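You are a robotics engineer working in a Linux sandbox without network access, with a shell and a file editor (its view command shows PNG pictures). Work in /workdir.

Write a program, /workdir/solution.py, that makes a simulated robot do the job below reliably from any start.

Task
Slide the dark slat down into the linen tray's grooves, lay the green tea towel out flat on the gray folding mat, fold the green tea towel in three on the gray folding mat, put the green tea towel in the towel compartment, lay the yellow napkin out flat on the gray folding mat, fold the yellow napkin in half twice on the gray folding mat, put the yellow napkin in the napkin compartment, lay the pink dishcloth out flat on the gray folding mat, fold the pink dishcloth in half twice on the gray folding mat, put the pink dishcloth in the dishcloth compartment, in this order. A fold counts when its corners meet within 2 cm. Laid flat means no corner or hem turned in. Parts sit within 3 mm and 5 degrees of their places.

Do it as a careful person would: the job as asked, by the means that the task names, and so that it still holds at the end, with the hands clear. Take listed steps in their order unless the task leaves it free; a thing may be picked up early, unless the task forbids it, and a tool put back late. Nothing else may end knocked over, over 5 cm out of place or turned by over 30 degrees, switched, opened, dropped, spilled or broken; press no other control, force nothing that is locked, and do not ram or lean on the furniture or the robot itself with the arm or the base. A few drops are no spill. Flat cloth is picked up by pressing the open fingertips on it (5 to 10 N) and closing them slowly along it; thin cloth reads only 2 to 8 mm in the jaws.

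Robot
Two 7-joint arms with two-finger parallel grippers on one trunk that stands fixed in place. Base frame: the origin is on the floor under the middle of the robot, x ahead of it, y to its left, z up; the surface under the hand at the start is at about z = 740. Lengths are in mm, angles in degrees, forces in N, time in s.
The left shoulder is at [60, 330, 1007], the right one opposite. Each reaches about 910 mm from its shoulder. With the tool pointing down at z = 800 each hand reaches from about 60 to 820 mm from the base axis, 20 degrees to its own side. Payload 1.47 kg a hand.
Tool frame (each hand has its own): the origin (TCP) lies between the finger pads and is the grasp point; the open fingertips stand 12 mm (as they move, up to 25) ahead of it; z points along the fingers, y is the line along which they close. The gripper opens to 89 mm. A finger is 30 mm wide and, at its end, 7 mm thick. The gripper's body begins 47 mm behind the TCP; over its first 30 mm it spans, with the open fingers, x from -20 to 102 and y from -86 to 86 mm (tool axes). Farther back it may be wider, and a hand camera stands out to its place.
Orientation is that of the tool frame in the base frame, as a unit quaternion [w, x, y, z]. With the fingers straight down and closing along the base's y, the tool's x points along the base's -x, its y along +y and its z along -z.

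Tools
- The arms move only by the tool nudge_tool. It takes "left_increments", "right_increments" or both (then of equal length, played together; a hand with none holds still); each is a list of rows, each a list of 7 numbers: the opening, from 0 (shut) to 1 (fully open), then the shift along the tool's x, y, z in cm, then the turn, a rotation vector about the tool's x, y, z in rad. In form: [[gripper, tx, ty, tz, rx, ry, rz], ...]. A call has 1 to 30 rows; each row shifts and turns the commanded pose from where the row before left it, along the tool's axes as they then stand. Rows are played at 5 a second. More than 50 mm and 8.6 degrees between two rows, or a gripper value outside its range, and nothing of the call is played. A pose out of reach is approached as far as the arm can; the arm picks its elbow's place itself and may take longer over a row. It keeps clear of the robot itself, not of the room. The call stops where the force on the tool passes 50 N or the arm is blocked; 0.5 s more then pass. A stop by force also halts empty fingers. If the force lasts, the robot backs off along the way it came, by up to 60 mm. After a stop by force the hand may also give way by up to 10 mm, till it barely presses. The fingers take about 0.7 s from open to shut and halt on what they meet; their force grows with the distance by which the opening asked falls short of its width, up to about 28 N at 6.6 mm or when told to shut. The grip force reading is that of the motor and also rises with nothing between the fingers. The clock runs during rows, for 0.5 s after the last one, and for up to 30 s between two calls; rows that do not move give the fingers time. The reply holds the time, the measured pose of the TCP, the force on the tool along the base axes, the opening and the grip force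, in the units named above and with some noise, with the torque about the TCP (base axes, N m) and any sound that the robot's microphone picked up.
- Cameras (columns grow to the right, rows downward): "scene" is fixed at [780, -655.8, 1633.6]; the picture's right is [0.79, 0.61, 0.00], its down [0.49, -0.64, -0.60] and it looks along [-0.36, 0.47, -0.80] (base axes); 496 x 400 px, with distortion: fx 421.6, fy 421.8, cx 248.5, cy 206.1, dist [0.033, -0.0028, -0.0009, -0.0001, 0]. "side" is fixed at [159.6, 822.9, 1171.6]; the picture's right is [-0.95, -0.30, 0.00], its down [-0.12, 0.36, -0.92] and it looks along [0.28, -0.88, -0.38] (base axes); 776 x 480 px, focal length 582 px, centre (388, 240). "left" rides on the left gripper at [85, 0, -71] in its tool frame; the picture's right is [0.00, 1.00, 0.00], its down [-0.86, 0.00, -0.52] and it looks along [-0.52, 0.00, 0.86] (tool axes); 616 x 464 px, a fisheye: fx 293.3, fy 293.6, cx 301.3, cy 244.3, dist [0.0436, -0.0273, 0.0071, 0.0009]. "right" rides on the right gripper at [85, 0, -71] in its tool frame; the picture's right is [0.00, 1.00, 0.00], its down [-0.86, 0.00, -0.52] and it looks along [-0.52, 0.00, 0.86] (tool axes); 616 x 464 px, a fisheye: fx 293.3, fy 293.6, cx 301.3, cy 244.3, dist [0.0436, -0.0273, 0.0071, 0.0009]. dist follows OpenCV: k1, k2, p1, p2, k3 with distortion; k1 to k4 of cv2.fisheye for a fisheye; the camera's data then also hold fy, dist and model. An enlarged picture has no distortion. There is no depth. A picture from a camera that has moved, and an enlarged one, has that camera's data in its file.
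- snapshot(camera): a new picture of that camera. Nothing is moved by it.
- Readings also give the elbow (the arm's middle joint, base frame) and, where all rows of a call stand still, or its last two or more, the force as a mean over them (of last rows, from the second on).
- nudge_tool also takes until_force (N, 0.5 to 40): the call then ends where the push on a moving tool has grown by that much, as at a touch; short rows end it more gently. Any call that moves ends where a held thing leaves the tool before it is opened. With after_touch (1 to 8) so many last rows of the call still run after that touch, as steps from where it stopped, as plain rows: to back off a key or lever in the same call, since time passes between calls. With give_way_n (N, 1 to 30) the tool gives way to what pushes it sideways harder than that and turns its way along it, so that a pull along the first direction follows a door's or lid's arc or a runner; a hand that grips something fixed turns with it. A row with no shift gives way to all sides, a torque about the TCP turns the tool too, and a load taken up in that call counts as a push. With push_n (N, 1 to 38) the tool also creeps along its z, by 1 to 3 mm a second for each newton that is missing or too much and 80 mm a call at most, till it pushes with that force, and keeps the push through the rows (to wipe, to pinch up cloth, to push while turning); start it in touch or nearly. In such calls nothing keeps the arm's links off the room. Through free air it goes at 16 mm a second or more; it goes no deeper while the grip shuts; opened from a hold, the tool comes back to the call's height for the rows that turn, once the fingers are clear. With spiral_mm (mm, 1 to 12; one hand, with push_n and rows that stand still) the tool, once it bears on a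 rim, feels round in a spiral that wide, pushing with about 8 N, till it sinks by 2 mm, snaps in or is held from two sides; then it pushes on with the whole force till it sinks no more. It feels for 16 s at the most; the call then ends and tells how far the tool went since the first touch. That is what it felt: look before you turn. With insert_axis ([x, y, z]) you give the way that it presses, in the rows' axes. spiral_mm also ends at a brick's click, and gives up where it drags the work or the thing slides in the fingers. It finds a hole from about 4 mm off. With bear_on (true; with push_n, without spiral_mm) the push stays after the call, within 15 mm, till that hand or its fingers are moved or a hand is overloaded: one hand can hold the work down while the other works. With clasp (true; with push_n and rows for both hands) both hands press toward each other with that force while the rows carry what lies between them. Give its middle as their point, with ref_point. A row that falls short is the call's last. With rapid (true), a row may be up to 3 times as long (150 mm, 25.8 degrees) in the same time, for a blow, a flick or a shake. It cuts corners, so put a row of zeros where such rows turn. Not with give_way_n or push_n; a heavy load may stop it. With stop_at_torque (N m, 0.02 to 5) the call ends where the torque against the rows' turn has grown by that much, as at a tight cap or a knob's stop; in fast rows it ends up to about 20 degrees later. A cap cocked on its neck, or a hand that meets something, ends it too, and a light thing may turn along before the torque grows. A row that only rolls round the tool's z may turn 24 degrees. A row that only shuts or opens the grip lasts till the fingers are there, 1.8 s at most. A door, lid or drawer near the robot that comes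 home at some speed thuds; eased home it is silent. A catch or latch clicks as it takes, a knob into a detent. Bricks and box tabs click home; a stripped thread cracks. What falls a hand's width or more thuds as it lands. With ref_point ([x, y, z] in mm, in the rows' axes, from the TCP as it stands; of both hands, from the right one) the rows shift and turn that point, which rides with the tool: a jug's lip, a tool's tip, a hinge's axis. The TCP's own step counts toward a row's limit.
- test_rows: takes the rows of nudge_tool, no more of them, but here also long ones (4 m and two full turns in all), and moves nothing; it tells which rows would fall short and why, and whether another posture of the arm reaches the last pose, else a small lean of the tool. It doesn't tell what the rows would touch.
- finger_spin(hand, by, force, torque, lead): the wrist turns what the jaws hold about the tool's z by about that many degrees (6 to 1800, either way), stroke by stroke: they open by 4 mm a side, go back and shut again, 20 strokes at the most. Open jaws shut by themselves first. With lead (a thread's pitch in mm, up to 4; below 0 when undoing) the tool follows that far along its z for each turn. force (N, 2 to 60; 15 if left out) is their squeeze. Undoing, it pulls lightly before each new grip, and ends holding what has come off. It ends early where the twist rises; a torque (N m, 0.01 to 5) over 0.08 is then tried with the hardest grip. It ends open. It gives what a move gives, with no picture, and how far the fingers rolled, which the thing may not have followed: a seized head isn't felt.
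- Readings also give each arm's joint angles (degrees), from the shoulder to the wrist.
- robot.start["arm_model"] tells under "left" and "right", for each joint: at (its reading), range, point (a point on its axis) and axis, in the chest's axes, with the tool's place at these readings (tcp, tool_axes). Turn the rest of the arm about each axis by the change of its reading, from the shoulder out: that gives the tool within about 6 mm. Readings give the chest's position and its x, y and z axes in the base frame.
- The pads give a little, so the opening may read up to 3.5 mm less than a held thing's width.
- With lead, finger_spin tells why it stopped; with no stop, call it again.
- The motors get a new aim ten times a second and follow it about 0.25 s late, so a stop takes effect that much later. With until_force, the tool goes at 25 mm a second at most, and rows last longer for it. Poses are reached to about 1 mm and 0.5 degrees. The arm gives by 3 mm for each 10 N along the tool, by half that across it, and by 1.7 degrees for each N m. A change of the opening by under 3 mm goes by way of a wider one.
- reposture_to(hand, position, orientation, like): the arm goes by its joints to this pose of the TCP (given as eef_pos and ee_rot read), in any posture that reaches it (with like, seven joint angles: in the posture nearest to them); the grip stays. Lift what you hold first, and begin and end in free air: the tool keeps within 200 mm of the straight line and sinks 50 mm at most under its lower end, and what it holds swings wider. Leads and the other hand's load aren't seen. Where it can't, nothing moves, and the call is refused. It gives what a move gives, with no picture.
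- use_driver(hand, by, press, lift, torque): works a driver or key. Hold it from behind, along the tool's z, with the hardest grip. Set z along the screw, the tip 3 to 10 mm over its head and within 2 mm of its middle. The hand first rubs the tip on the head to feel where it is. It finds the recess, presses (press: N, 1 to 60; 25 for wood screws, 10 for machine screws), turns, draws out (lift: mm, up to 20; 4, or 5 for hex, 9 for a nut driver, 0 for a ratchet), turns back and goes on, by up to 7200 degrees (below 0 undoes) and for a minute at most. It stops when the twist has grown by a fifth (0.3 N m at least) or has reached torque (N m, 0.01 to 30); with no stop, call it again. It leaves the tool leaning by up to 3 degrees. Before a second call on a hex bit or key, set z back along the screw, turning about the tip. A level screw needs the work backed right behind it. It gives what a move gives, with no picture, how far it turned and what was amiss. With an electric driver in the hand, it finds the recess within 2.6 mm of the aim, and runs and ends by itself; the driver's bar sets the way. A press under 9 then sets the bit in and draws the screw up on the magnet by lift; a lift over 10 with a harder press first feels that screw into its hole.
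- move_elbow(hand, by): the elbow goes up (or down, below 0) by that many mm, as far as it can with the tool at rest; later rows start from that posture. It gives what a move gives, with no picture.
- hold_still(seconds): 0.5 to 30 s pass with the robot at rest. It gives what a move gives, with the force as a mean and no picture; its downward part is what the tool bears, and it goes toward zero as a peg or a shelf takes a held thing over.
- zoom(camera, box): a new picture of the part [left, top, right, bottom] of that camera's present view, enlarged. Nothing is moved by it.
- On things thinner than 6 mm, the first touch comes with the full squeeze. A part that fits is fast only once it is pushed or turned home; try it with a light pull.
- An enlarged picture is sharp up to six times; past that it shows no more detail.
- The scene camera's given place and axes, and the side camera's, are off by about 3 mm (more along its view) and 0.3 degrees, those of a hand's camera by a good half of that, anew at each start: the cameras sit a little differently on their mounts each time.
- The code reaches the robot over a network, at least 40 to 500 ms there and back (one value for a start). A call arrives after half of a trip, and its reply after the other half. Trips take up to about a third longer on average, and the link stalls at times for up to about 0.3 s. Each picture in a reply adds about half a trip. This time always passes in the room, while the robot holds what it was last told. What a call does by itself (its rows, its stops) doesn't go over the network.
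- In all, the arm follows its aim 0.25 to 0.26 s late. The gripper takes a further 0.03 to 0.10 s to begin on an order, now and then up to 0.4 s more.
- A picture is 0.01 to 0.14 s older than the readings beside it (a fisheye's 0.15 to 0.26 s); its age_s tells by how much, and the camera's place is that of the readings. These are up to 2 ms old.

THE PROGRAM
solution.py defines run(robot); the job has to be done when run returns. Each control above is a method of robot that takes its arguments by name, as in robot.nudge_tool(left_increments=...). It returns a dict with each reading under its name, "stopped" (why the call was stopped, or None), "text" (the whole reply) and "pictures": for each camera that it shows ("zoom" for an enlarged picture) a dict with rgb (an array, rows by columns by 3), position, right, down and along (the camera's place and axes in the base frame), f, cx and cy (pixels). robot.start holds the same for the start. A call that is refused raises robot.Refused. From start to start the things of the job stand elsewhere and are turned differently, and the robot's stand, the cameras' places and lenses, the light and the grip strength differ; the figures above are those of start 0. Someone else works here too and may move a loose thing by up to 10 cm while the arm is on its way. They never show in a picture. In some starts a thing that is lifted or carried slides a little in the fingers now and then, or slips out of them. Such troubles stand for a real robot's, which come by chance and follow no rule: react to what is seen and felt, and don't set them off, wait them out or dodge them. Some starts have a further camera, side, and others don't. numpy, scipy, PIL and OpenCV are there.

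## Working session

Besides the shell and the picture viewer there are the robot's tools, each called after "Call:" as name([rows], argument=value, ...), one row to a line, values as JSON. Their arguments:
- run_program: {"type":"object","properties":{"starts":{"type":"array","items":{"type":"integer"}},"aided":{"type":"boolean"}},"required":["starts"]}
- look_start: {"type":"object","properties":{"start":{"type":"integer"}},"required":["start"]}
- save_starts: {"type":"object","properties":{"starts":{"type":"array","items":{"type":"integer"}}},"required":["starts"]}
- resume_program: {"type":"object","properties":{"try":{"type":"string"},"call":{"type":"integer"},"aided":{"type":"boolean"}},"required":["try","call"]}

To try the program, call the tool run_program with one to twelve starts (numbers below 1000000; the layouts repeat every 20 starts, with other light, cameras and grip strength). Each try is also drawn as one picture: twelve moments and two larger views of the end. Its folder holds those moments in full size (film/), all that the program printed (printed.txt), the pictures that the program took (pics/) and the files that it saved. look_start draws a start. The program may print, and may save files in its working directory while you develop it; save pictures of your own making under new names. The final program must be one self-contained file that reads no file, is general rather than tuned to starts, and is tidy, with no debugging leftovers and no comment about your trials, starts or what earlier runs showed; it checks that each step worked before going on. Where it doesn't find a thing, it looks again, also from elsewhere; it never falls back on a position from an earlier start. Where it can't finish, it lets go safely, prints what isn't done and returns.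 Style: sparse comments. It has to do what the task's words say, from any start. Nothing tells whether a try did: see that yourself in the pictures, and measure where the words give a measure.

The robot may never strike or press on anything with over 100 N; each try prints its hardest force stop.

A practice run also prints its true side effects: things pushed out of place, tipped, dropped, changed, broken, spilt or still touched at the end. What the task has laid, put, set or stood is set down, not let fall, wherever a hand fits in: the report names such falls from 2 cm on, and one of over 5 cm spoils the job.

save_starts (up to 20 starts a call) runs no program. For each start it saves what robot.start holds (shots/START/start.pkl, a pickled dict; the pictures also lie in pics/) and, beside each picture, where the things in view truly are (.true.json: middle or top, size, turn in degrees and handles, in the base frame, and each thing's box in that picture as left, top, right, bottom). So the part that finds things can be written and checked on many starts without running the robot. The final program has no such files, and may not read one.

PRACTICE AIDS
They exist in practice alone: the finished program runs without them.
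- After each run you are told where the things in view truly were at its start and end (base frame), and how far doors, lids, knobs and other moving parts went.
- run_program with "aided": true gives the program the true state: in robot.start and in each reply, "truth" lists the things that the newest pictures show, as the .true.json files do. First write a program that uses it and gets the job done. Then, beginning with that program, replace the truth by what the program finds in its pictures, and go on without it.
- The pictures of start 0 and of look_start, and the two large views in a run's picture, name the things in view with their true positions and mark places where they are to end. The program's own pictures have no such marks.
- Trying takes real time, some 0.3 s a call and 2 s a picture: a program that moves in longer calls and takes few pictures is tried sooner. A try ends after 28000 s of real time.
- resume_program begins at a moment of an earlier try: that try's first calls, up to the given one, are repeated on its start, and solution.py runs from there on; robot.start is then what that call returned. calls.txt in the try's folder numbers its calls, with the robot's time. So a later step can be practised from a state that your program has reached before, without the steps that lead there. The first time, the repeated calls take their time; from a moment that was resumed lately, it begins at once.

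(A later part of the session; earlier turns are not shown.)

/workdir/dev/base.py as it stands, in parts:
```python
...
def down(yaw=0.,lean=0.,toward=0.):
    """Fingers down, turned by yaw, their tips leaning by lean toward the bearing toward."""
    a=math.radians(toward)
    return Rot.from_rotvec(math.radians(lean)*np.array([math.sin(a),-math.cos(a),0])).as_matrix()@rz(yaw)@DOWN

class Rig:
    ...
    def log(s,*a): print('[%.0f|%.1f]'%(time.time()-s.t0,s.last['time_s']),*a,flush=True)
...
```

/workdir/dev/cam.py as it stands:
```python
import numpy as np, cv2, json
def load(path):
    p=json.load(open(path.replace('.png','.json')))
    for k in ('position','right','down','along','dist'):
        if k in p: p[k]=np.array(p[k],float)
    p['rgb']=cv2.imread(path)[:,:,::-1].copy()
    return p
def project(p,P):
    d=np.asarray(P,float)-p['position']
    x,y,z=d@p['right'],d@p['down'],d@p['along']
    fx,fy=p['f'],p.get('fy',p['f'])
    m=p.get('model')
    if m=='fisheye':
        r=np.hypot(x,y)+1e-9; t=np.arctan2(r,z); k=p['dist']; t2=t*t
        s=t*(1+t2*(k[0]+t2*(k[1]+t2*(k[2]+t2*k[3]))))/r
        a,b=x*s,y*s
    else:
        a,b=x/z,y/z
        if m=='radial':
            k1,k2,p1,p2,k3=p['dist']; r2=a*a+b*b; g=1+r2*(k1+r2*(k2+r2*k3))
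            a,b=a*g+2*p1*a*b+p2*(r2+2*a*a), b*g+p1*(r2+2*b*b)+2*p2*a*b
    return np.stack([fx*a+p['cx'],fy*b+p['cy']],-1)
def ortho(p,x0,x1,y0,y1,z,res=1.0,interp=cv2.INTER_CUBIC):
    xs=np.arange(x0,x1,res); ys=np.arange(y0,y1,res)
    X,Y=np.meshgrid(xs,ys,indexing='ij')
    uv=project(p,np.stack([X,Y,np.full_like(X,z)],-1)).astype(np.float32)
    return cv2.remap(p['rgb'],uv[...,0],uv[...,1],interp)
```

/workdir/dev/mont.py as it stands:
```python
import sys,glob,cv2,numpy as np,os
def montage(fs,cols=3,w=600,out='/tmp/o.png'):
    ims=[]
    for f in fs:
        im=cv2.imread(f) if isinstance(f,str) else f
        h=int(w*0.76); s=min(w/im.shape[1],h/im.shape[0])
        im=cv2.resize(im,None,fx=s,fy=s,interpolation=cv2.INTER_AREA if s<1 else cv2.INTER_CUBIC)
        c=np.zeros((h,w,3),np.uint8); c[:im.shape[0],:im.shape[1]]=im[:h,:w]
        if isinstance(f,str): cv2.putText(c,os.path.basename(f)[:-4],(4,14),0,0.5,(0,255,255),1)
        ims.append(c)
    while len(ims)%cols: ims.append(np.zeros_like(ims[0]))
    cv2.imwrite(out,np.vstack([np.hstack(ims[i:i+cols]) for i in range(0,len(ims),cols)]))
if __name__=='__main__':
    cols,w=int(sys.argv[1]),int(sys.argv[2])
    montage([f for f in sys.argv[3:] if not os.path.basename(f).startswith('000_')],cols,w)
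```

View /tmp/o.png

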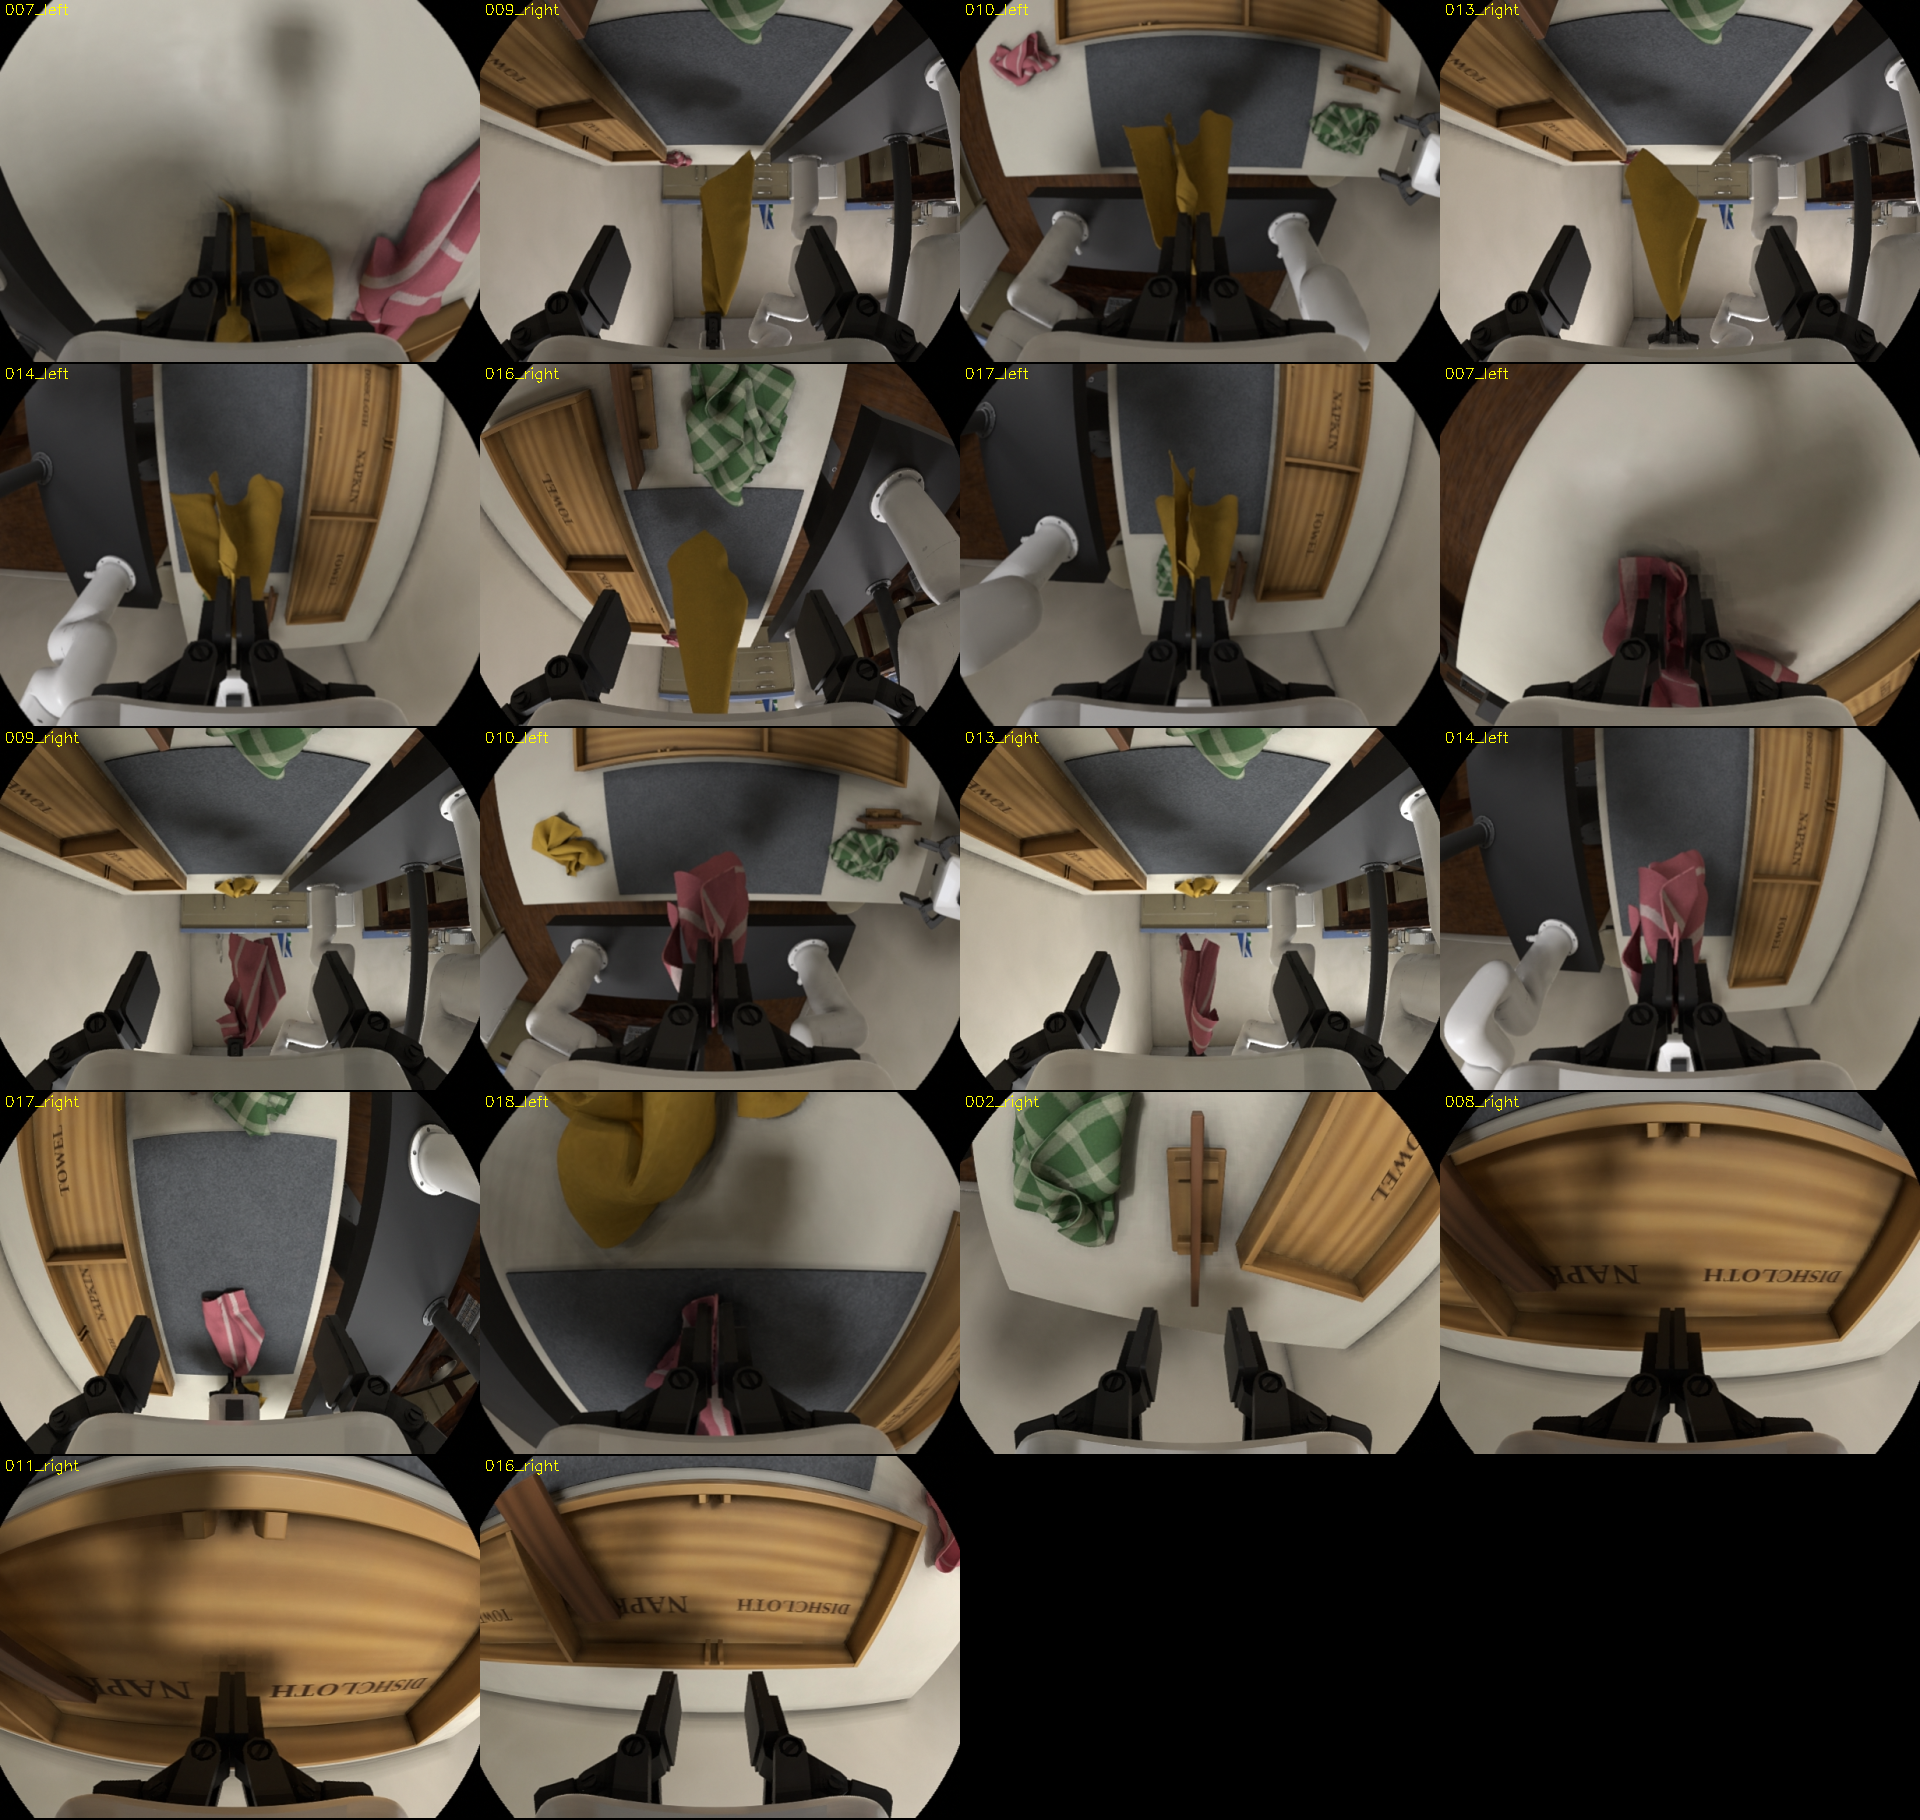

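```bash
cd /workdir; cat > /tmp/c.py <<'E'
import sys; sys.path.insert(0,'dev')
from cam import *
import glob
np.set_printoptions(precision=2,suppress=True,linewidth=200)
def patch(p,P,r=3):
    u,v=project(p,np.array(P,float)).round().astype(int)
    if not(r<=u<616-r and r<=v<464-r): return np.full(3,np.nan)
    return np.median(p['rgb'][v-r:v+r+1,u-r:u+r+1].reshape(-1,3),0)+4.
for s in range(20):
    for c in ('left','right'):
        p=load(f'shots/{s}/pics/000_{c}.png')
        t=patch(p,[500,220,740]) if c=='left' else patch(p,[500,-345,740])
        out=[]
        for n,P in dict(mat=[450,-50,743],wood=[620,-60,746],yel=[430,350,748],pink=[570,340,765]).items():
            q=patch(p,P)/t
            out.append(f'{n} {np.log(q[0]/q[1]):.2f} {np.log(q[2]/q[1]):.2f} {q[1]:.2f}')
        if s%2==0 or c=='left': print(s,c,t,' | '.join(out), p['f'],p['cx'],p['cy'])
ims=[cv2.resize(cv2.imread(f'shots/{s}/pics/000_right.png'),(400,301),interpolation=cv2.INTER_AREA) for s in range(4,16)]
cv2.imwrite('/tmp/o.png',np.vstack([np.hstack(ims[r*4:r*4+4]) for r in range(3)]))
E
python3 /tmp/c.py
```

```text
0 left [179. 169. 152.] mat -0.07 0.11 0.49 | wood 0.25 -0.47 0.61 | yel 0.33 -1.24 0.43 | pink 0.25 0.09 0.82 293.3 301.3 244.3
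0 right [165. 153. 130.] mat -0.05 0.14 0.54 | wood 0.25 -0.43 0.67 | yel 0.19 -0.77 0.92 | pink 0.37 0.15 0.77 293.3 301.3 244.3
1 left [193. 188. 172.] mat -0.06 0.11 0.47 | wood 0.25 -0.46 0.60 | yel 0.36 -1.22 0.39 | pink 0.30 0.12 0.76 293.3 301.3 244.3
2 left [173. 166. 154.] mat -0.06 0.12 0.43 | wood 0.25 -0.46 0.52 | yel 0.32 -1.21 0.42 | pink 0.23 0.10 0.81 293.3 301.3 244.3
2 right [176. 169. 156.] mat -0.04 0.12 0.44 | wood 0.25 -0.39 0.59 | yel nan nan nan | pink nan nan nan 293.3 301.3 244.3
3 left [207. 199. 183.] mat -0.06 0.08 0.31 | wood 0.26 -0.45 0.56 | yel 0.31 -1.12 0.40 | pink 0.35 0.12 0.63 293.3 301.3 244.3
4 left [182. 179. 171.] mat -0.05 0.12 0.46 | wood 0.26 -0.45 0.47 | yel 0.34 -1.17 0.40 | pink 0.29 0.10 0.74 293.3 301.3 244.3
4 right [129. 126. 114.] mat -0.06 0.14 0.63 | wood 0.25 -0.41 0.70 | yel 0.19 -0.76 1.03 | pink 0.31 0.15 0.93 293.3 301.3 244.3
5 left [157. 140. 122.] mat -0.06 0.11 0.51 | wood 0.26 -0.48 0.64 | yel 0.33 -1.25 0.37 | pink 0.18 0.09 0.91 293.3 301.3 244.3
6 left [164. 156. 144.] mat -0.06 0.12 0.51 | wood 0.24 -0.45 0.67 | yel 0.29 -1.06 0.50 | pink 0.47 0.16 0.64 293.3 301.3 244.3
6 right [117. 109.  95.] mat -0.07 0.15 0.71 | wood 0.24 -0.41 0.87 | yel 0.20 -0.75 1.05 | pink 0.37 0.17 0.90 293.3 301.3 244.3
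7 left [166. 161. 149.] mat -0.07 0.13 0.50 | wood 0.25 -0.46 0.68 | yel 0.33 -1.18 0.43 | pink 0.17 0.08 0.94 293.3 301.3 244.3
8 left [186. 181. 170.] mat -0.06 0.12 0.51 | wood 0.24 -0.46 0.67 | yel 0.36 -1.34 0.40 | pink 0.17 0.08 0.93 293.3 301.3 244.3
8 right [122. 110.  95.] mat -0.08 0.15 0.73 | wood 0.24 -0.43 0.91 | yel 0.17 -0.76 1.13 | pink 0.34 0.16 0.96 293.3 301.3 244.3
9 left [179. 176. 163.] mat -0.06 0.12 0.51 | wood 0.23 -0.44 0.66 | yel 0.28 -0.97 0.50 | pink 0.44 0.15 0.65 293.3 301.3 244.3
10 left [140. 136. 123.] mat -0.06 0.15 0.62 | wood 0.24 -0.43 0.81 | yel 0.22 -0.87 0.66 | pink 0.49 0.18 0.68 293.3 301.3 244.3
10 right [114. 102.  87.] mat -0.08 0.15 0.91 | wood 0.23 -0.40 1.17 | yel 0.20 -0.74 1.11 | pink 0.34 0.16 1.16 293.3 301.3 244.3
11 left [208. 195. 174.] mat -0.06 0.12 0.54 | wood 0.24 -0.46 0.66 | yel 0.23 -0.82 0.67 | pink 0.47 0.18 0.65 293.3 301.3 244.3
12 left [185. 173. 157.] mat -0.07 0.11 0.50 | wood 0.25 -0.48 0.60 | yel 0.32 -1.28 0.41 | pink 0.37 0.13 0.68 293.3 301.3 244.3
12 right [190. 176. 157.] mat -0.05 0.11 0.50 | wood 0.28 -0.45 0.62 | yel nan nan nan | pink 0.34 0.12 0.74 293.3 301.3 244.3
13 left [190. 178. 165.] mat -0.05 0.09 0.30 | wood 0.26 -0.45 0.53 | yel 0.33 -1.24 0.40 | pink 0.41 0.13 0.59 293.3 301.3 244.3
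14 left [142. 138. 124.] mat -0.09 0.14 0.64 | wood 0.21 -0.45 0.88 | yel 0.28 -1.08 0.57 | pink 0.26 0.13 0.96 293.3 301.3 244.3
14 right [141. 134. 119.] mat -0.08 0.15 0.80 | wood 0.21 -0.39 1.12 | yel 0.18 -0.76 1.08 | pink 0.29 0.13 1.10 293.3 301.3 244.3
15 left [185. 166. 146.] mat -0.06 0.10 0.37 | wood 0.26 -0.47 0.55 | yel 0.33 -1.18 0.42 | pink 0.28 0.11 0.75 293.3 301.3 244.3
16 left [182. 176. 163.] mat -0.06 0.11 0.45 | wood 0.26 -0.44 0.55 | yel 0.35 -1.34 0.38 | pink 0.38 0.13 0.65 293.3 301.3 244.3
16 right [111. 102.  86.] mat -0.08 0.17 0.79 | wood 0.23 -0.37 0.91 | yel 0.18 -0.72 1.22 | pink 0.33 0.19 1.12 293.3 301.3 244.3
17 left [167. 160. 144.] mat -0.06 0.12 0.51 | wood 0.26 -0.48 0.66 | yel 0.33 -1.33 0.42 | pink 0.19 0.09 0.92 293.3 301.3 244.3
18 left [199. 184. 167.] mat -0.05 0.11 0.44 | wood 0.27 -0.47 0.47 | yel 0.37 -1.37 0.35 | pink 0.23 0.09 0.78 293.3 301.3 244.3
18 right [187. 182. 167.] mat -0.06 0.11 0.49 | wood 0.25 -0.42 0.57 | yel nan nan nan | pink nan nan nan 293.3 301.3 244.3
19 left [164. 148. 130.] mat -0.06 0.12 0.47 | wood 0.27 -0.49 0.55 | yel 0.37 -1.45 0.39 | pink 0.25 0.10 0.80 293.3 301.3 244.3
```

View /tmp/o.png

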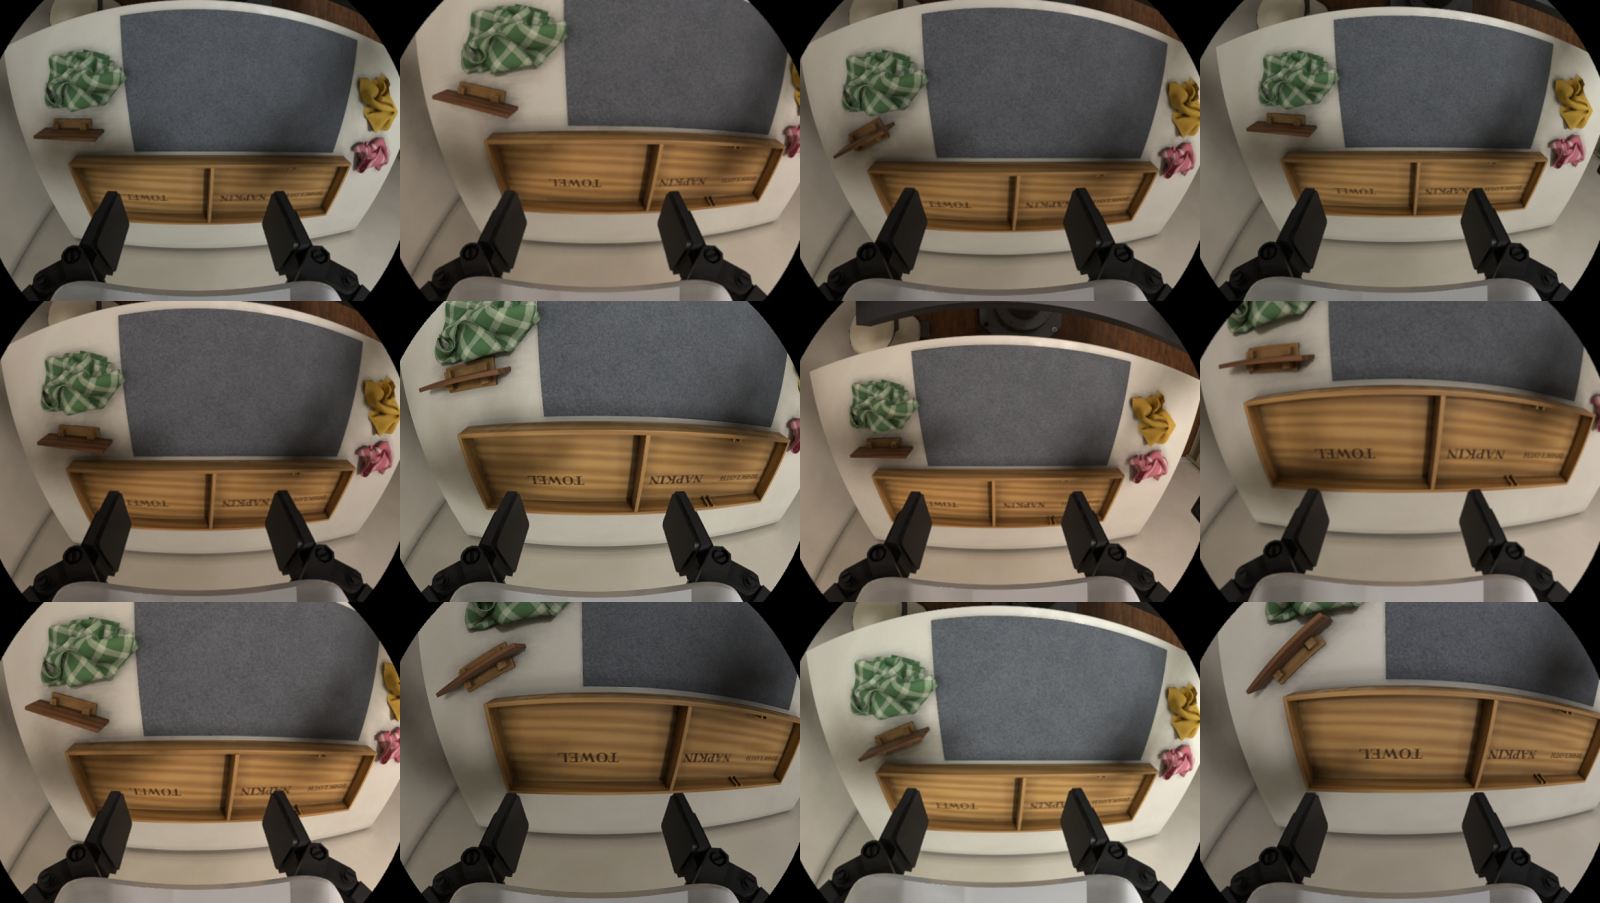

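```bash
cd /workdir; cat > /tmp/c.py <<'E'
import sys; sys.path.insert(0,'dev')
from cam import *
import glob
np.set_printoptions(precision=2,suppress=True,linewidth=200)
for run in ['002_start0','004_start2','004_start3']:
  for c in ('left','right'):
    for f in sorted(glob.glob(f'runs/{run}/pics/*{c}.png')):
        p=load(f); o=ortho(p,270,530,-300,160,743,3).reshape(-1,3)+4.
        u,v=np.log(o[:,0]/o[:,1]),np.log(o[:,2]/o[:,1]); m=(o[:,1]>45)&(abs(u)<.15)&(abs(v)<.2)
        if m.sum()>500: print(run,f[-13:],m.sum(),'%.3f %.3f %.0f  sd %.3f %.3f'%(np.median(u[m]),np.median(v[m]),np.median(o[m,1]),u[m].std(),v[m].std()))
a=ortho(load('runs/004_start2/pics/010_left.png'),-100,300,-600,600,740,1.5)
b=ortho(load('runs/004_start2/pics/014_left.png'),-100,300,-600,600,740,1.5)
c=ortho(load('shots/18/pics/000_scene.png'),-100,300,-600,600,740,1.5)
d=ortho(load('shots/0/pics/000_scene.png'),-100,300,-600,600,740,1.5)
o=np.vstack([np.hstack([a,b]),np.hstack([c,d])]); o=(255*(o/255)**.6).astype(np.uint8)
cv2.imwrite('/tmp/o.png',o[:,:,::-1])
E
python3 /tmp/c.py
```

```text
002_start0 /000_left.png 13374 0.000 0.000 85  sd 0.011 0.012
002_start0 /002_left.png 5627 0.000 0.000 77  sd 0.013 0.018
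002_start0 /007_left.png 525 0.000 0.000 76  sd 0.012 0.013
002_start0 /010_left.png 6805 0.000 0.012 83  sd 0.009 0.009
002_start0 000_right.png 13361 0.022 -0.027 85  sd 0.011 0.012
002_start0 003_right.png 8714 0.021 -0.025 89  sd 0.013 0.018
002_start0 008_right.png 8746 0.021 -0.024 87  sd 0.010 0.012
002_start0 015_right.png 8241 0.020 -0.023 91  sd 0.013 0.021
004_start2 /000_left.png 13196 -0.019 0.036 77  sd 0.012 0.014
004_start2 /010_left.png 8874 -0.017 0.031 65  sd 0.016 0.022
004_start2 /014_left.png 7554 -0.015 0.021 62  sd 0.018 0.027
004_start2 /017_left.png 5878 -0.016 0.029 58  sd 0.018 0.025
004_start2 000_right.png 7467 -0.012 0.035 75  sd 0.012 0.014
004_start2 009_right.png 11967 0.000 0.027 66  sd 0.016 0.025
004_start2 013_right.png 13158 0.000 0.027 72  sd 0.015 0.024
004_start2 016_right.png 5504 0.000 0.024 65  sd 0.019 0.032
004_start3 /000_left.png 13008 -0.013 0.022 79  sd 0.013 0.017
004_start3 /010_left.png 10625 -0.014 0.018 64  sd 0.015 0.017
004_start3 /014_left.png 8609 -0.013 0.017 63  sd 0.025 0.018
004_start3 /018_left.png 4246 0.064 -0.111 99  sd 0.042 0.070
004_start3 000_right.png 12860 -0.023 0.015 76  sd 0.013 0.016
004_start3 009_right.png 13115 -0.017 0.012 72  sd 0.014 0.022
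004_start3 013_right.png 13273 -0.016 0.012 83  sd 0.014 0.022
004_start3 017_right.png 10807 -0.022 0.021 96  sd 0.020 0.016
```

View /tmp/o.png

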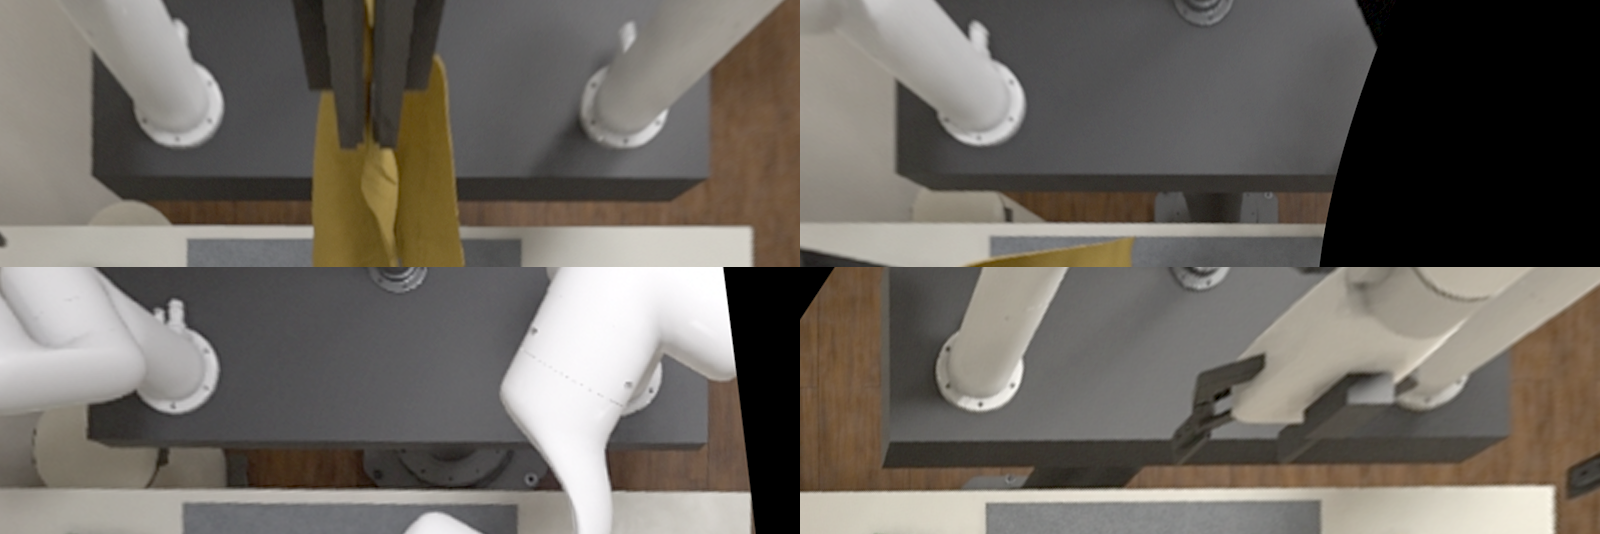

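```bash
cd /workdir; cat > dev/p1_rig.py <<'E'
import math
from typing import NamedTuple

import cv2
import numpy as np
from scipy import ndimage, optimize
from scipy.spatial.transform import Rotation

HANDS = ("left", "right")
SIDE = {"left": 1, "right": -1}
OTHER = {"left": "right", "right": "left"}
SHOULDER = {"left": np.array([60.0, 330.0, 1007.0]), "right": np.array([60.0, -330.0, 1007.0])}
FULL_OPEN = 89.0
TIP = 24.3  # shut fingertips ahead of the TCP
TABLE_Z = 740.0
MAT_Z = 743.0


def unit(v):
    v = np.asarray(v, float)
    return v / (np.linalg.norm(v) + 1e-12)


def heading(degrees):
    return np.array([math.cos(math.radians(degrees)), math.sin(math.radians(degrees))])


def bearing(v):
    return math.degrees(math.atan2(v[1], v[0]))


def perp(v):
    return np.array([-v[1], v[0]])


def dist(a, b):
    return float(np.linalg.norm(np.subtract(a, b)))


def wrap(degrees, period=360.0):
    return (degrees + period / 2) % period - period / 2


def tip_lead(width):
    """How much farther the fingertips stand out at this opening than when shut."""
    return math.sqrt(55.0 ** 2 - (width / 2 - 9.0) ** 2) - 54.26


class Pose(NamedTuple):
    """Place of the shut fingertips, turn about the vertical, lean of the fingers, opening."""
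    x: float
    y: float
    z: float
    yaw: float
    lx: float = 0.0
    ly: float = 0.0
    w: float = 0.0

    @property
    def xy(self):
        return np.array([self.x, self.y])

    @property
    def lean(self):
        return np.array([self.lx, self.ly])

    def but(self, xy=None, lean=None, up=0.0, **fields):
        if xy is not None:
            fields.update(x=xy[0], y=xy[1])
        if lean is not None:
            fields.update(lx=lean[0], ly=lean[1])
        fields["z"] = fields.get("z", self.z) + up
        return self._replace(**fields)

    def frame(self):
        lean = Rotation.from_rotvec([self.ly, -self.lx, 0.0], degrees=True)
        axes = (lean * Rotation.from_euler("z", self.yaw, degrees=True)).as_matrix() * [-1, 1, -1]
        return np.array(self[:3]) - TIP * axes[:, 2], axes


def pose_of(tcp, axes, width, near_yaw):
    z = axes[:, 2]
    lean = unit(z[:2]) * math.degrees(math.acos(np.clip(-z[2], -1, 1)))
    upright = Rotation.from_rotvec([-lean[1], lean[0], 0.0], degrees=True).as_matrix() @ axes
    yaw = near_yaw + wrap(bearing(-upright[:, 0]) - near_yaw)
    return Pose(*(tcp + TIP * z), yaw, *lean, width)


def stretch_of(hand, pose):
    """Distance from the shoulder to the wrist at this pose."""
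    tcp, axes = pose.frame()
    z = axes[:, 2]
    flange = tcp - 247.0 * z - SHOULDER[hand]
    along = flange @ z
    return math.hypot(along, np.linalg.norm(flange - along * z) - 76.0)


def wrist_turn(hand, xy, yaw):
    """Roughly the last joint's angle with the fingers pointing down."""
    return yaw - SIDE[hand] * 180.0 - bearing(np.subtract(xy, SHOULDER[hand][:2]))


class Setback(Exception):
    """A step went wrong in a way that a new look and a new try may mend."""


class Rig:
    """Moves the hands through waypoints and keeps their commanded poses."""

    def __init__(self, robot):
        self.robot = robot
        self.last = robot.start
        self.aim = {h: Pose(0, 0, 0, 0, w=self.width(h)) for h in HANDS}
        for h in HANDS:
            self.aim[h] = self.measured(h)

    def width(self, hand):
        return self.last[hand + "_width"]

    def force(self, hand):
        return np.array(self.last.get(hand + "_mean force", self.last[hand + "_force"]), float)

    def measured(self, hand):
        w, x, y, z = self.last[hand + "_ee_rot"]
        return pose_of(np.array(self.last[hand + "_eef_pos"], float),
                       Rotation.from_quat([x, y, z, w]).as_matrix(), self.aim[hand].w, self.aim[hand].yaw)

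    def plan(self, paths, step, turn, least):
        """Cuts the waypoints into poses, one a row, in step for both hands."""
        chain = {h: [self.aim[h]] for h in paths}
        for i in range(max(map(len, paths.values()))):
            ends = {h: (np.array(chain[h][-1], float), np.array(p[min(i, len(p) - 1)], float))
                    for h, p in paths.items()}
            pace = step[i] if isinstance(step, (list, tuple)) else step
            count = least
            for a, b in ends.values():
                swing = abs(b[3] - a[3]) + dist(a[4:6], b[4:6])
                shift = dist(a[:3], b[:3]) + TIP * math.radians(dist(a[4:6], b[4:6]))
                count = max(count, math.ceil(shift / pace), math.ceil(swing / turn))
            for h, (a, b) in ends.items():
                chain[h] += [Pose(*(a + (b - a) * k / count)) for k in range(1, count + 1)]
        return chain

    @staticmethod
    def rows(chain):
        frames = [p.frame() for p in chain]
        return [[float(np.clip(p.w / FULL_OPEN, 0, 1)), *(r0.T @ (p1 - p0) / 10).tolist(),
                 *Rotation.from_matrix(r0.T @ r1).as_rotvec().tolist()]
                for p, (p0, r0), (p1, r1) in zip(chain[1:], frames, frames[1:])]

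    def move(self, paths, step=45.0, turn=8.0, least=1, rest=0, **options):
        """Plays waypoints (a pose or a list for each hand); gives the reason if it ended early."""
        paths = {h: [p] if isinstance(p, Pose) else list(p) for h, p in paths.items()}
        chain = self.plan(paths, step, turn, least)
        chain = {h: c + c[-1:] * rest for h, c in chain.items()}
        total = len(next(iter(chain.values()))) - 1
        for first in range(0, total, 30):
            part = {h: c[first:first + 31] for h, c in chain.items()}
            self.last = self.robot.nudge_tool(
                **{h + "_increments": self.rows(c) for h, c in part.items()}, **options)
            why = self.last["stopped"]
            for h, c in part.items():
                self.aim[h] = c[-1]
                now = self.measured(h)
                if not why and (dist(now[:3], c[-1][:3]) > 12 or abs(now.yaw - c[-1].yaw) > 8):
                    why = f"the {h} hand fell short"
            self.trace(part, why)  # DEV
            if why or "push_n" in options:
                for h, c in part.items():
                    self.aim[h] = self.measured(h)
                    if why:
                        near = min(c, key=lambda p: dist(p[:3], self.aim[h][:3]) + abs(wrap(p.yaw - self.aim[h].yaw)))
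                        self.aim[h] = near
                        self.aim[h] = self.measured(h)
            if why:
                return why
        return None

    def go(self, paths, **how):
        why = self.move(paths, **how)
        if why:
            raise Setback(why)

    def travel(self, paths, rest=0):
        """A quick move of empty hands through free air."""
        self.go(paths, step=70.0, turn=20.0, rest=rest, rapid=True)

    def snapshot(self, camera):
        return self.robot.snapshot(camera=camera)["pictures"][camera]

    def trace(self, part, why):  # DEV
        r = self.last  # DEV
        out = []  # DEV
        for h, c in part.items():  # DEV
            m = self.measured(h)  # DEV
            out.append("%s %s err %s F %s w %.1f q %s" % (h[0], np.round(c[-1]).astype(int).tolist(), np.round(np.subtract(m[:4], c[-1][:4]), 1).tolist(), self.force(h).round(1).tolist(), self.width(h), np.round(r[h + "_joint angles"]).astype(int).tolist()))  # DEV
        log("  %.1f n%d" % (r["time_s"], len(c) - 1), " | ".join(out), (why or "") and "STOP " + why + " // " + r["text"].split("\n")[-1])  # DEV


def log(*a):  # DEV
    LOG.write(" ".join(str(x) for x in a) + "\n"); LOG.flush()  # DEV
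LOG = open("log.txt", "w")  # DEV
E
cat > dev/p2_see.py <<'E'


def project(picture, points):
    d = np.asarray(points, float) - picture["position"]
    x, y, z = d @ picture["right"], d @ picture["down"], d @ picture["along"]
    if picture.get("model") == "fisheye":
        r = np.hypot(x, y) + 1e-9
        t = np.arctan2(r, z)
        scale = t * (1 + sum(k * t ** (2 * i + 2) for i, k in enumerate(picture["dist"]))) / r
        scale = np.where(t < 1.3, scale, 1e3)
    else:
        scale = 1 / np.maximum(z, 1e-3)
        if picture.get("model") == "radial":
            r2 = (x * x + y * y) * scale ** 2
            scale = scale * (1 + picture["dist"][0] * r2 + picture["dist"][1] * r2 ** 2)
    return np.stack([picture["f"] * x * scale + picture["cx"],
                     picture.get("fy", picture["f"]) * y * scale + picture["cy"]], -1)


def clear_part(picture, width):
    """The pixels of a hand camera that neither the gripper nor the lens's rim hides."""
    rows, cols = picture["rgb"].shape[:2]
    v, u = np.mgrid[:rows, :cols]
    u, v = np.abs(u - picture["cx"]), v - picture["cy"]
    gap = 1.25 * width
    finger = (v > 22 + 0.2 * width) & (u > gap - 12 - 0.3 * np.clip(v - 40, 0, 60)) & (u < gap + 45 + 0.9 * (v - 22))
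    return (~finger & (v < 150) & (np.hypot(u, v) < 318)).astype(np.uint8)


class Plan:
    """A picture laid out on a level plane, rows along x and columns along y."""

    def __init__(self, picture, clear, white, box, z, res=1.0):
        self.origin, self.res, self.z = np.array([box[0], box[2]], float), res, z
        self.eye = np.array(picture["position"], float)
        rows, cols = (math.ceil((box[i + 1] - box[i]) / res / 4) for i in (0, 2))
        coarse = np.moveaxis(np.mgrid[:rows, :cols], 0, -1) * 4 + 1.5
        points = np.dstack([self.place(coarse), np.full((rows, cols), z)])
        uv = cv2.resize(project(picture, points).astype(np.float32), (cols * 4, rows * 4))
        self.rgb = cv2.remap(picture["rgb"], uv, None, cv2.INTER_CUBIC).astype(np.float32) / white
        self.seen = cv2.remap(clear, uv, None, cv2.INTER_NEAREST) > 0
        level = np.log(cv2.GaussianBlur(self.rgb, (0, 0), 0.8) + 4)
        self.red, self.blue = level[..., 0] - level[..., 1], level[..., 2] - level[..., 1]
        self.light = np.exp(level[..., 1]) - 4

    def place(self, cells):
        return self.origin + np.asarray(cells, float) * self.res

    def cell(self, points):
        return (np.asarray(points, float) - self.origin) / self.res

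    def sample(self, layer, points):
        cells = np.moveaxis(self.cell(points), -1, 0)
        return ndimage.map_coordinates(np.asarray(layer, np.float32), cells, order=1)

    def grid(self):
        return self.place(np.moveaxis(np.mgrid[:self.seen.shape[0], :self.seen.shape[1]], 0, -1))

    def colour(self, name):
        """Pixels surely of that colour, and pixels that may be."""
        r, b = self.red, self.blue
        if name == "green":
            sure, maybe = (r < -0.15) & (b < -0.15), r - 0.0 + 0.45 * b < -0.085
            maybe &= r < 0.035
        elif name == "yellow":
            sure, maybe = (b < -0.75) & (r < -0.36 * b), (b < -0.38) & (r < -0.42 * b)
        else:
            sure, maybe = (r > 0.25) & (b > -0.15), (r + 0.5 * b > 0.09) & (b > -0.2)
        return sure & self.seen & (self.light > 12), maybe & self.seen

    def cloth_mask(self, name):
        sure, maybe = self.colour(name)
        disc = lambda mm: cv2.getStructuringElement(cv2.MORPH_ELLIPSE, (int(mm / self.res) | 1,) * 2)
        sure = cv2.morphologyEx(sure.astype(np.uint8), cv2.MORPH_OPEN, disc(3))
        mask = ((maybe & (cv2.dilate(sure, disc(33)) > 0)) | (sure > 0)).astype(np.uint8)
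        mask = cv2.morphologyEx(cv2.morphologyEx(mask, cv2.MORPH_CLOSE, disc(5)), cv2.MORPH_OPEN, disc(3))
        labels, count = ndimage.label(mask)
        if not count:
            return mask > 0
        weight = ndimage.sum(sure, labels, range(1, count + 1))
        return ndimage.binary_fill_holes(labels == 1 + np.argmax(weight)) & (weight.max() * self.res ** 2 > 300)


class Tip(NamedTuple):
    """A point of a cloth's outline, with the directions and straight lengths of its two edges."""
    at: np.ndarray
    angle: float
    inward: np.ndarray
    edges: tuple
    runs: tuple
    index: int


class Shape:
    """A cloth's outline as seen from above, a point every millimetre."""

    def __init__(self, plan, mask):
        self.plan, self.mask = plan, mask
        self.area = mask.sum() * plan.res ** 2
        self.centre = plan.place(ndimage.center_of_mass(mask))
        self.whole = bool(plan.seen[ndimage.binary_dilation(mask, iterations=3)].all()
                          and not (mask[[0, -1]].any() or mask[:, [0, -1]].any()))
        line = max(cv2.findContours(mask.astype(np.uint8), cv2.RETR_EXTERNAL, cv2.CHAIN_APPROX_NONE)[0], key=len)
        line = ndimage.gaussian_filter1d(plan.place(line[:, 0, ::-1]), 1.5, axis=0, mode="wrap")
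        if cv2.contourArea(line.astype(np.float32), True) < 0:
            line = line[::-1]
        line = np.vstack([line, line[:1]])
        along = np.r_[0, np.cumsum(np.linalg.norm(np.diff(line, axis=0), axis=1))]
        self.line = np.stack([np.interp(np.arange(int(along[-1])), along, line[:, i]) for i in (0, 1)], 1)
        self.tips = self.find_tips()

    def span(self, first, last):
        way = 1 if last >= first else -1
        return self.line[np.arange(first, last + way, way) % len(self.line)]

    def run(self, index, way):
        """How far the outline goes on nearly straight."""
        for length in range(20, len(self.line) // 2, 5):
            part = self.span(index + 3 * way, index + length * way)
            if np.abs((part - part[0]) @ perp(unit(part[-1] - part[0]))).max() > 2.5 + 0.035 * length:
                break
        return length - 5

    def find_tips(self):
        ahead, back = np.roll(self.line, -16, 0) - self.line, np.roll(self.line, 16, 0) - self.line
        cross = ahead[:, 0] * back[:, 1] - ahead[:, 1] * back[:, 0]
        angle = np.degrees(np.arctan2(cross, (ahead * back).sum(1))) % 360
        tips = []
        for i in np.flatnonzero((angle == ndimage.minimum_filter1d(angle, 31, mode="wrap")) & (angle < 150)):
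            runs = self.run(i, 1), self.run(i, -1)
            lines = []
            for way, length in zip((1, -1), runs):
                part = self.span(i + 4 * way, i + min(length, 45) * way)
                axis = np.linalg.svd(part - part.mean(0))[2][0]
                lines.append((part.mean(0), axis * np.sign(axis @ (part[-1] - part[0]))))
            (p, a), (q, b) = lines
            at = p + a * ((q - p) @ perp(b)) / (a @ perp(b) + 1e-9)
            at = self.line[i] + unit(at - self.line[i]) * min(dist(at, self.line[i]), 4.0)
            tips.append(Tip(at, (bearing(b) - bearing(a)) % 360, heading(bearing(a) + (bearing(b) - bearing(a)) % 360 / 2), (a, b), runs, int(i)))
        return tips


def white_of(picture):
    """The camera's colour cast, from the gray things in view."""
    rgb = cv2.blur(picture["rgb"], (5, 5))[:260:3, 100:-100:3].reshape(-1, 3).astype(float) + 4
    tint = np.log(rgb[:, [0, 2]] / rgb[:, [1]])
    centre = np.array([0.0, 0.03])
    for radius in (0.09, 0.05, 0.04):
        near = (np.linalg.norm(tint - centre, axis=1) < radius) & (rgb[:, 1] > 40) & (rgb[:, 1] < 125)
        if near.sum() > 200:
            centre = np.median(tint[near], axis=0)
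    return np.exp([centre[0], 0.0, centre[1]]).astype(np.float32)
E
cat > dev/lib.py <<'E'
import os,sys,json,glob,pickle
sys.path.insert(0,'/workdir/dev')
os.chdir('/tmp')
src=''.join(open(f).read() for f in sorted(glob.glob('/workdir/dev/p[0-9]_*.py')))
exec(compile(src,'all','exec'))
os.chdir('/workdir')
from cam import load
from mont import montage
np.set_printoptions(precision=2,suppress=True,linewidth=200)
def draw(shape,crop=None,scale=1.0):
    p=shape.plan; im=np.clip(p.rgb,0,255).astype(np.uint8)[:,:,::-1].copy()
    im=(255*(im/255)**.8).astype(np.uint8)
    im[~p.seen]//=2
    P=lambda q:tuple(int(round(v)) for v in p.cell(q)[::-1])
    for q in shape.line[::3]: im[P(q)[1]%im.shape[0],P(q)[0]%im.shape[1]]=(255,0,255)
    for t in shape.tips:
        cv2.circle(im,P(t.at),3,(0,0,255),1); cv2.putText(im,'%d'%t.angle,P(t.at-t.inward*14),0,0.4,(255,255,0),1)
    return im
E
cat > /tmp/c.py <<'E'
exec(open('/workdir/dev/lib.py').read())
ims=[]
for f,n,box in [('runs/003_start0/pics/019_right.png','green',(220,600,-280,260)),('runs/002_start0/pics/003_right.png','green',(240,560,-620,-200)),('shots/8/pics/000_right.png','green',(240,560,-620,-200)),('shots/0/pics/000_left.png','yellow',(240,660,100,520)),('shots/5/pics/000_left.png','yellow',(240,660,100,520)),('shots/9/pics/000_left.png','pink',(340,660,100,520))]:
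    p=load(f); w=white_of(load(f[:f.rindex('/')+1]+'000_'+f.split('_')[-1])); print(w)
    pl=Plan(p,clear_part(p,89),w,box,745); ims.append(draw(Shape(pl,pl.cloth_mask(n))))
for f,w in [('runs/002_start0/pics/003_right.png',89),('runs/004_start1/pics/002_right.png',36),('runs/004_start1/pics/008_right.png',0)]:
    p=load(f); im=p['rgb'][:,:,::-1].copy(); im[clear_part(p,w)==0,2]=160; ims.append(im)
montage(ims,3,520)
E
python3 /tmp/c.py
```

```text
[1.02 1.   0.98]
[1.02 1.   0.98]
[1.02 1.   1.  ]
[1. 1. 1.]
[1.06 1.   0.97]
[0.95 1.   1.03]
```

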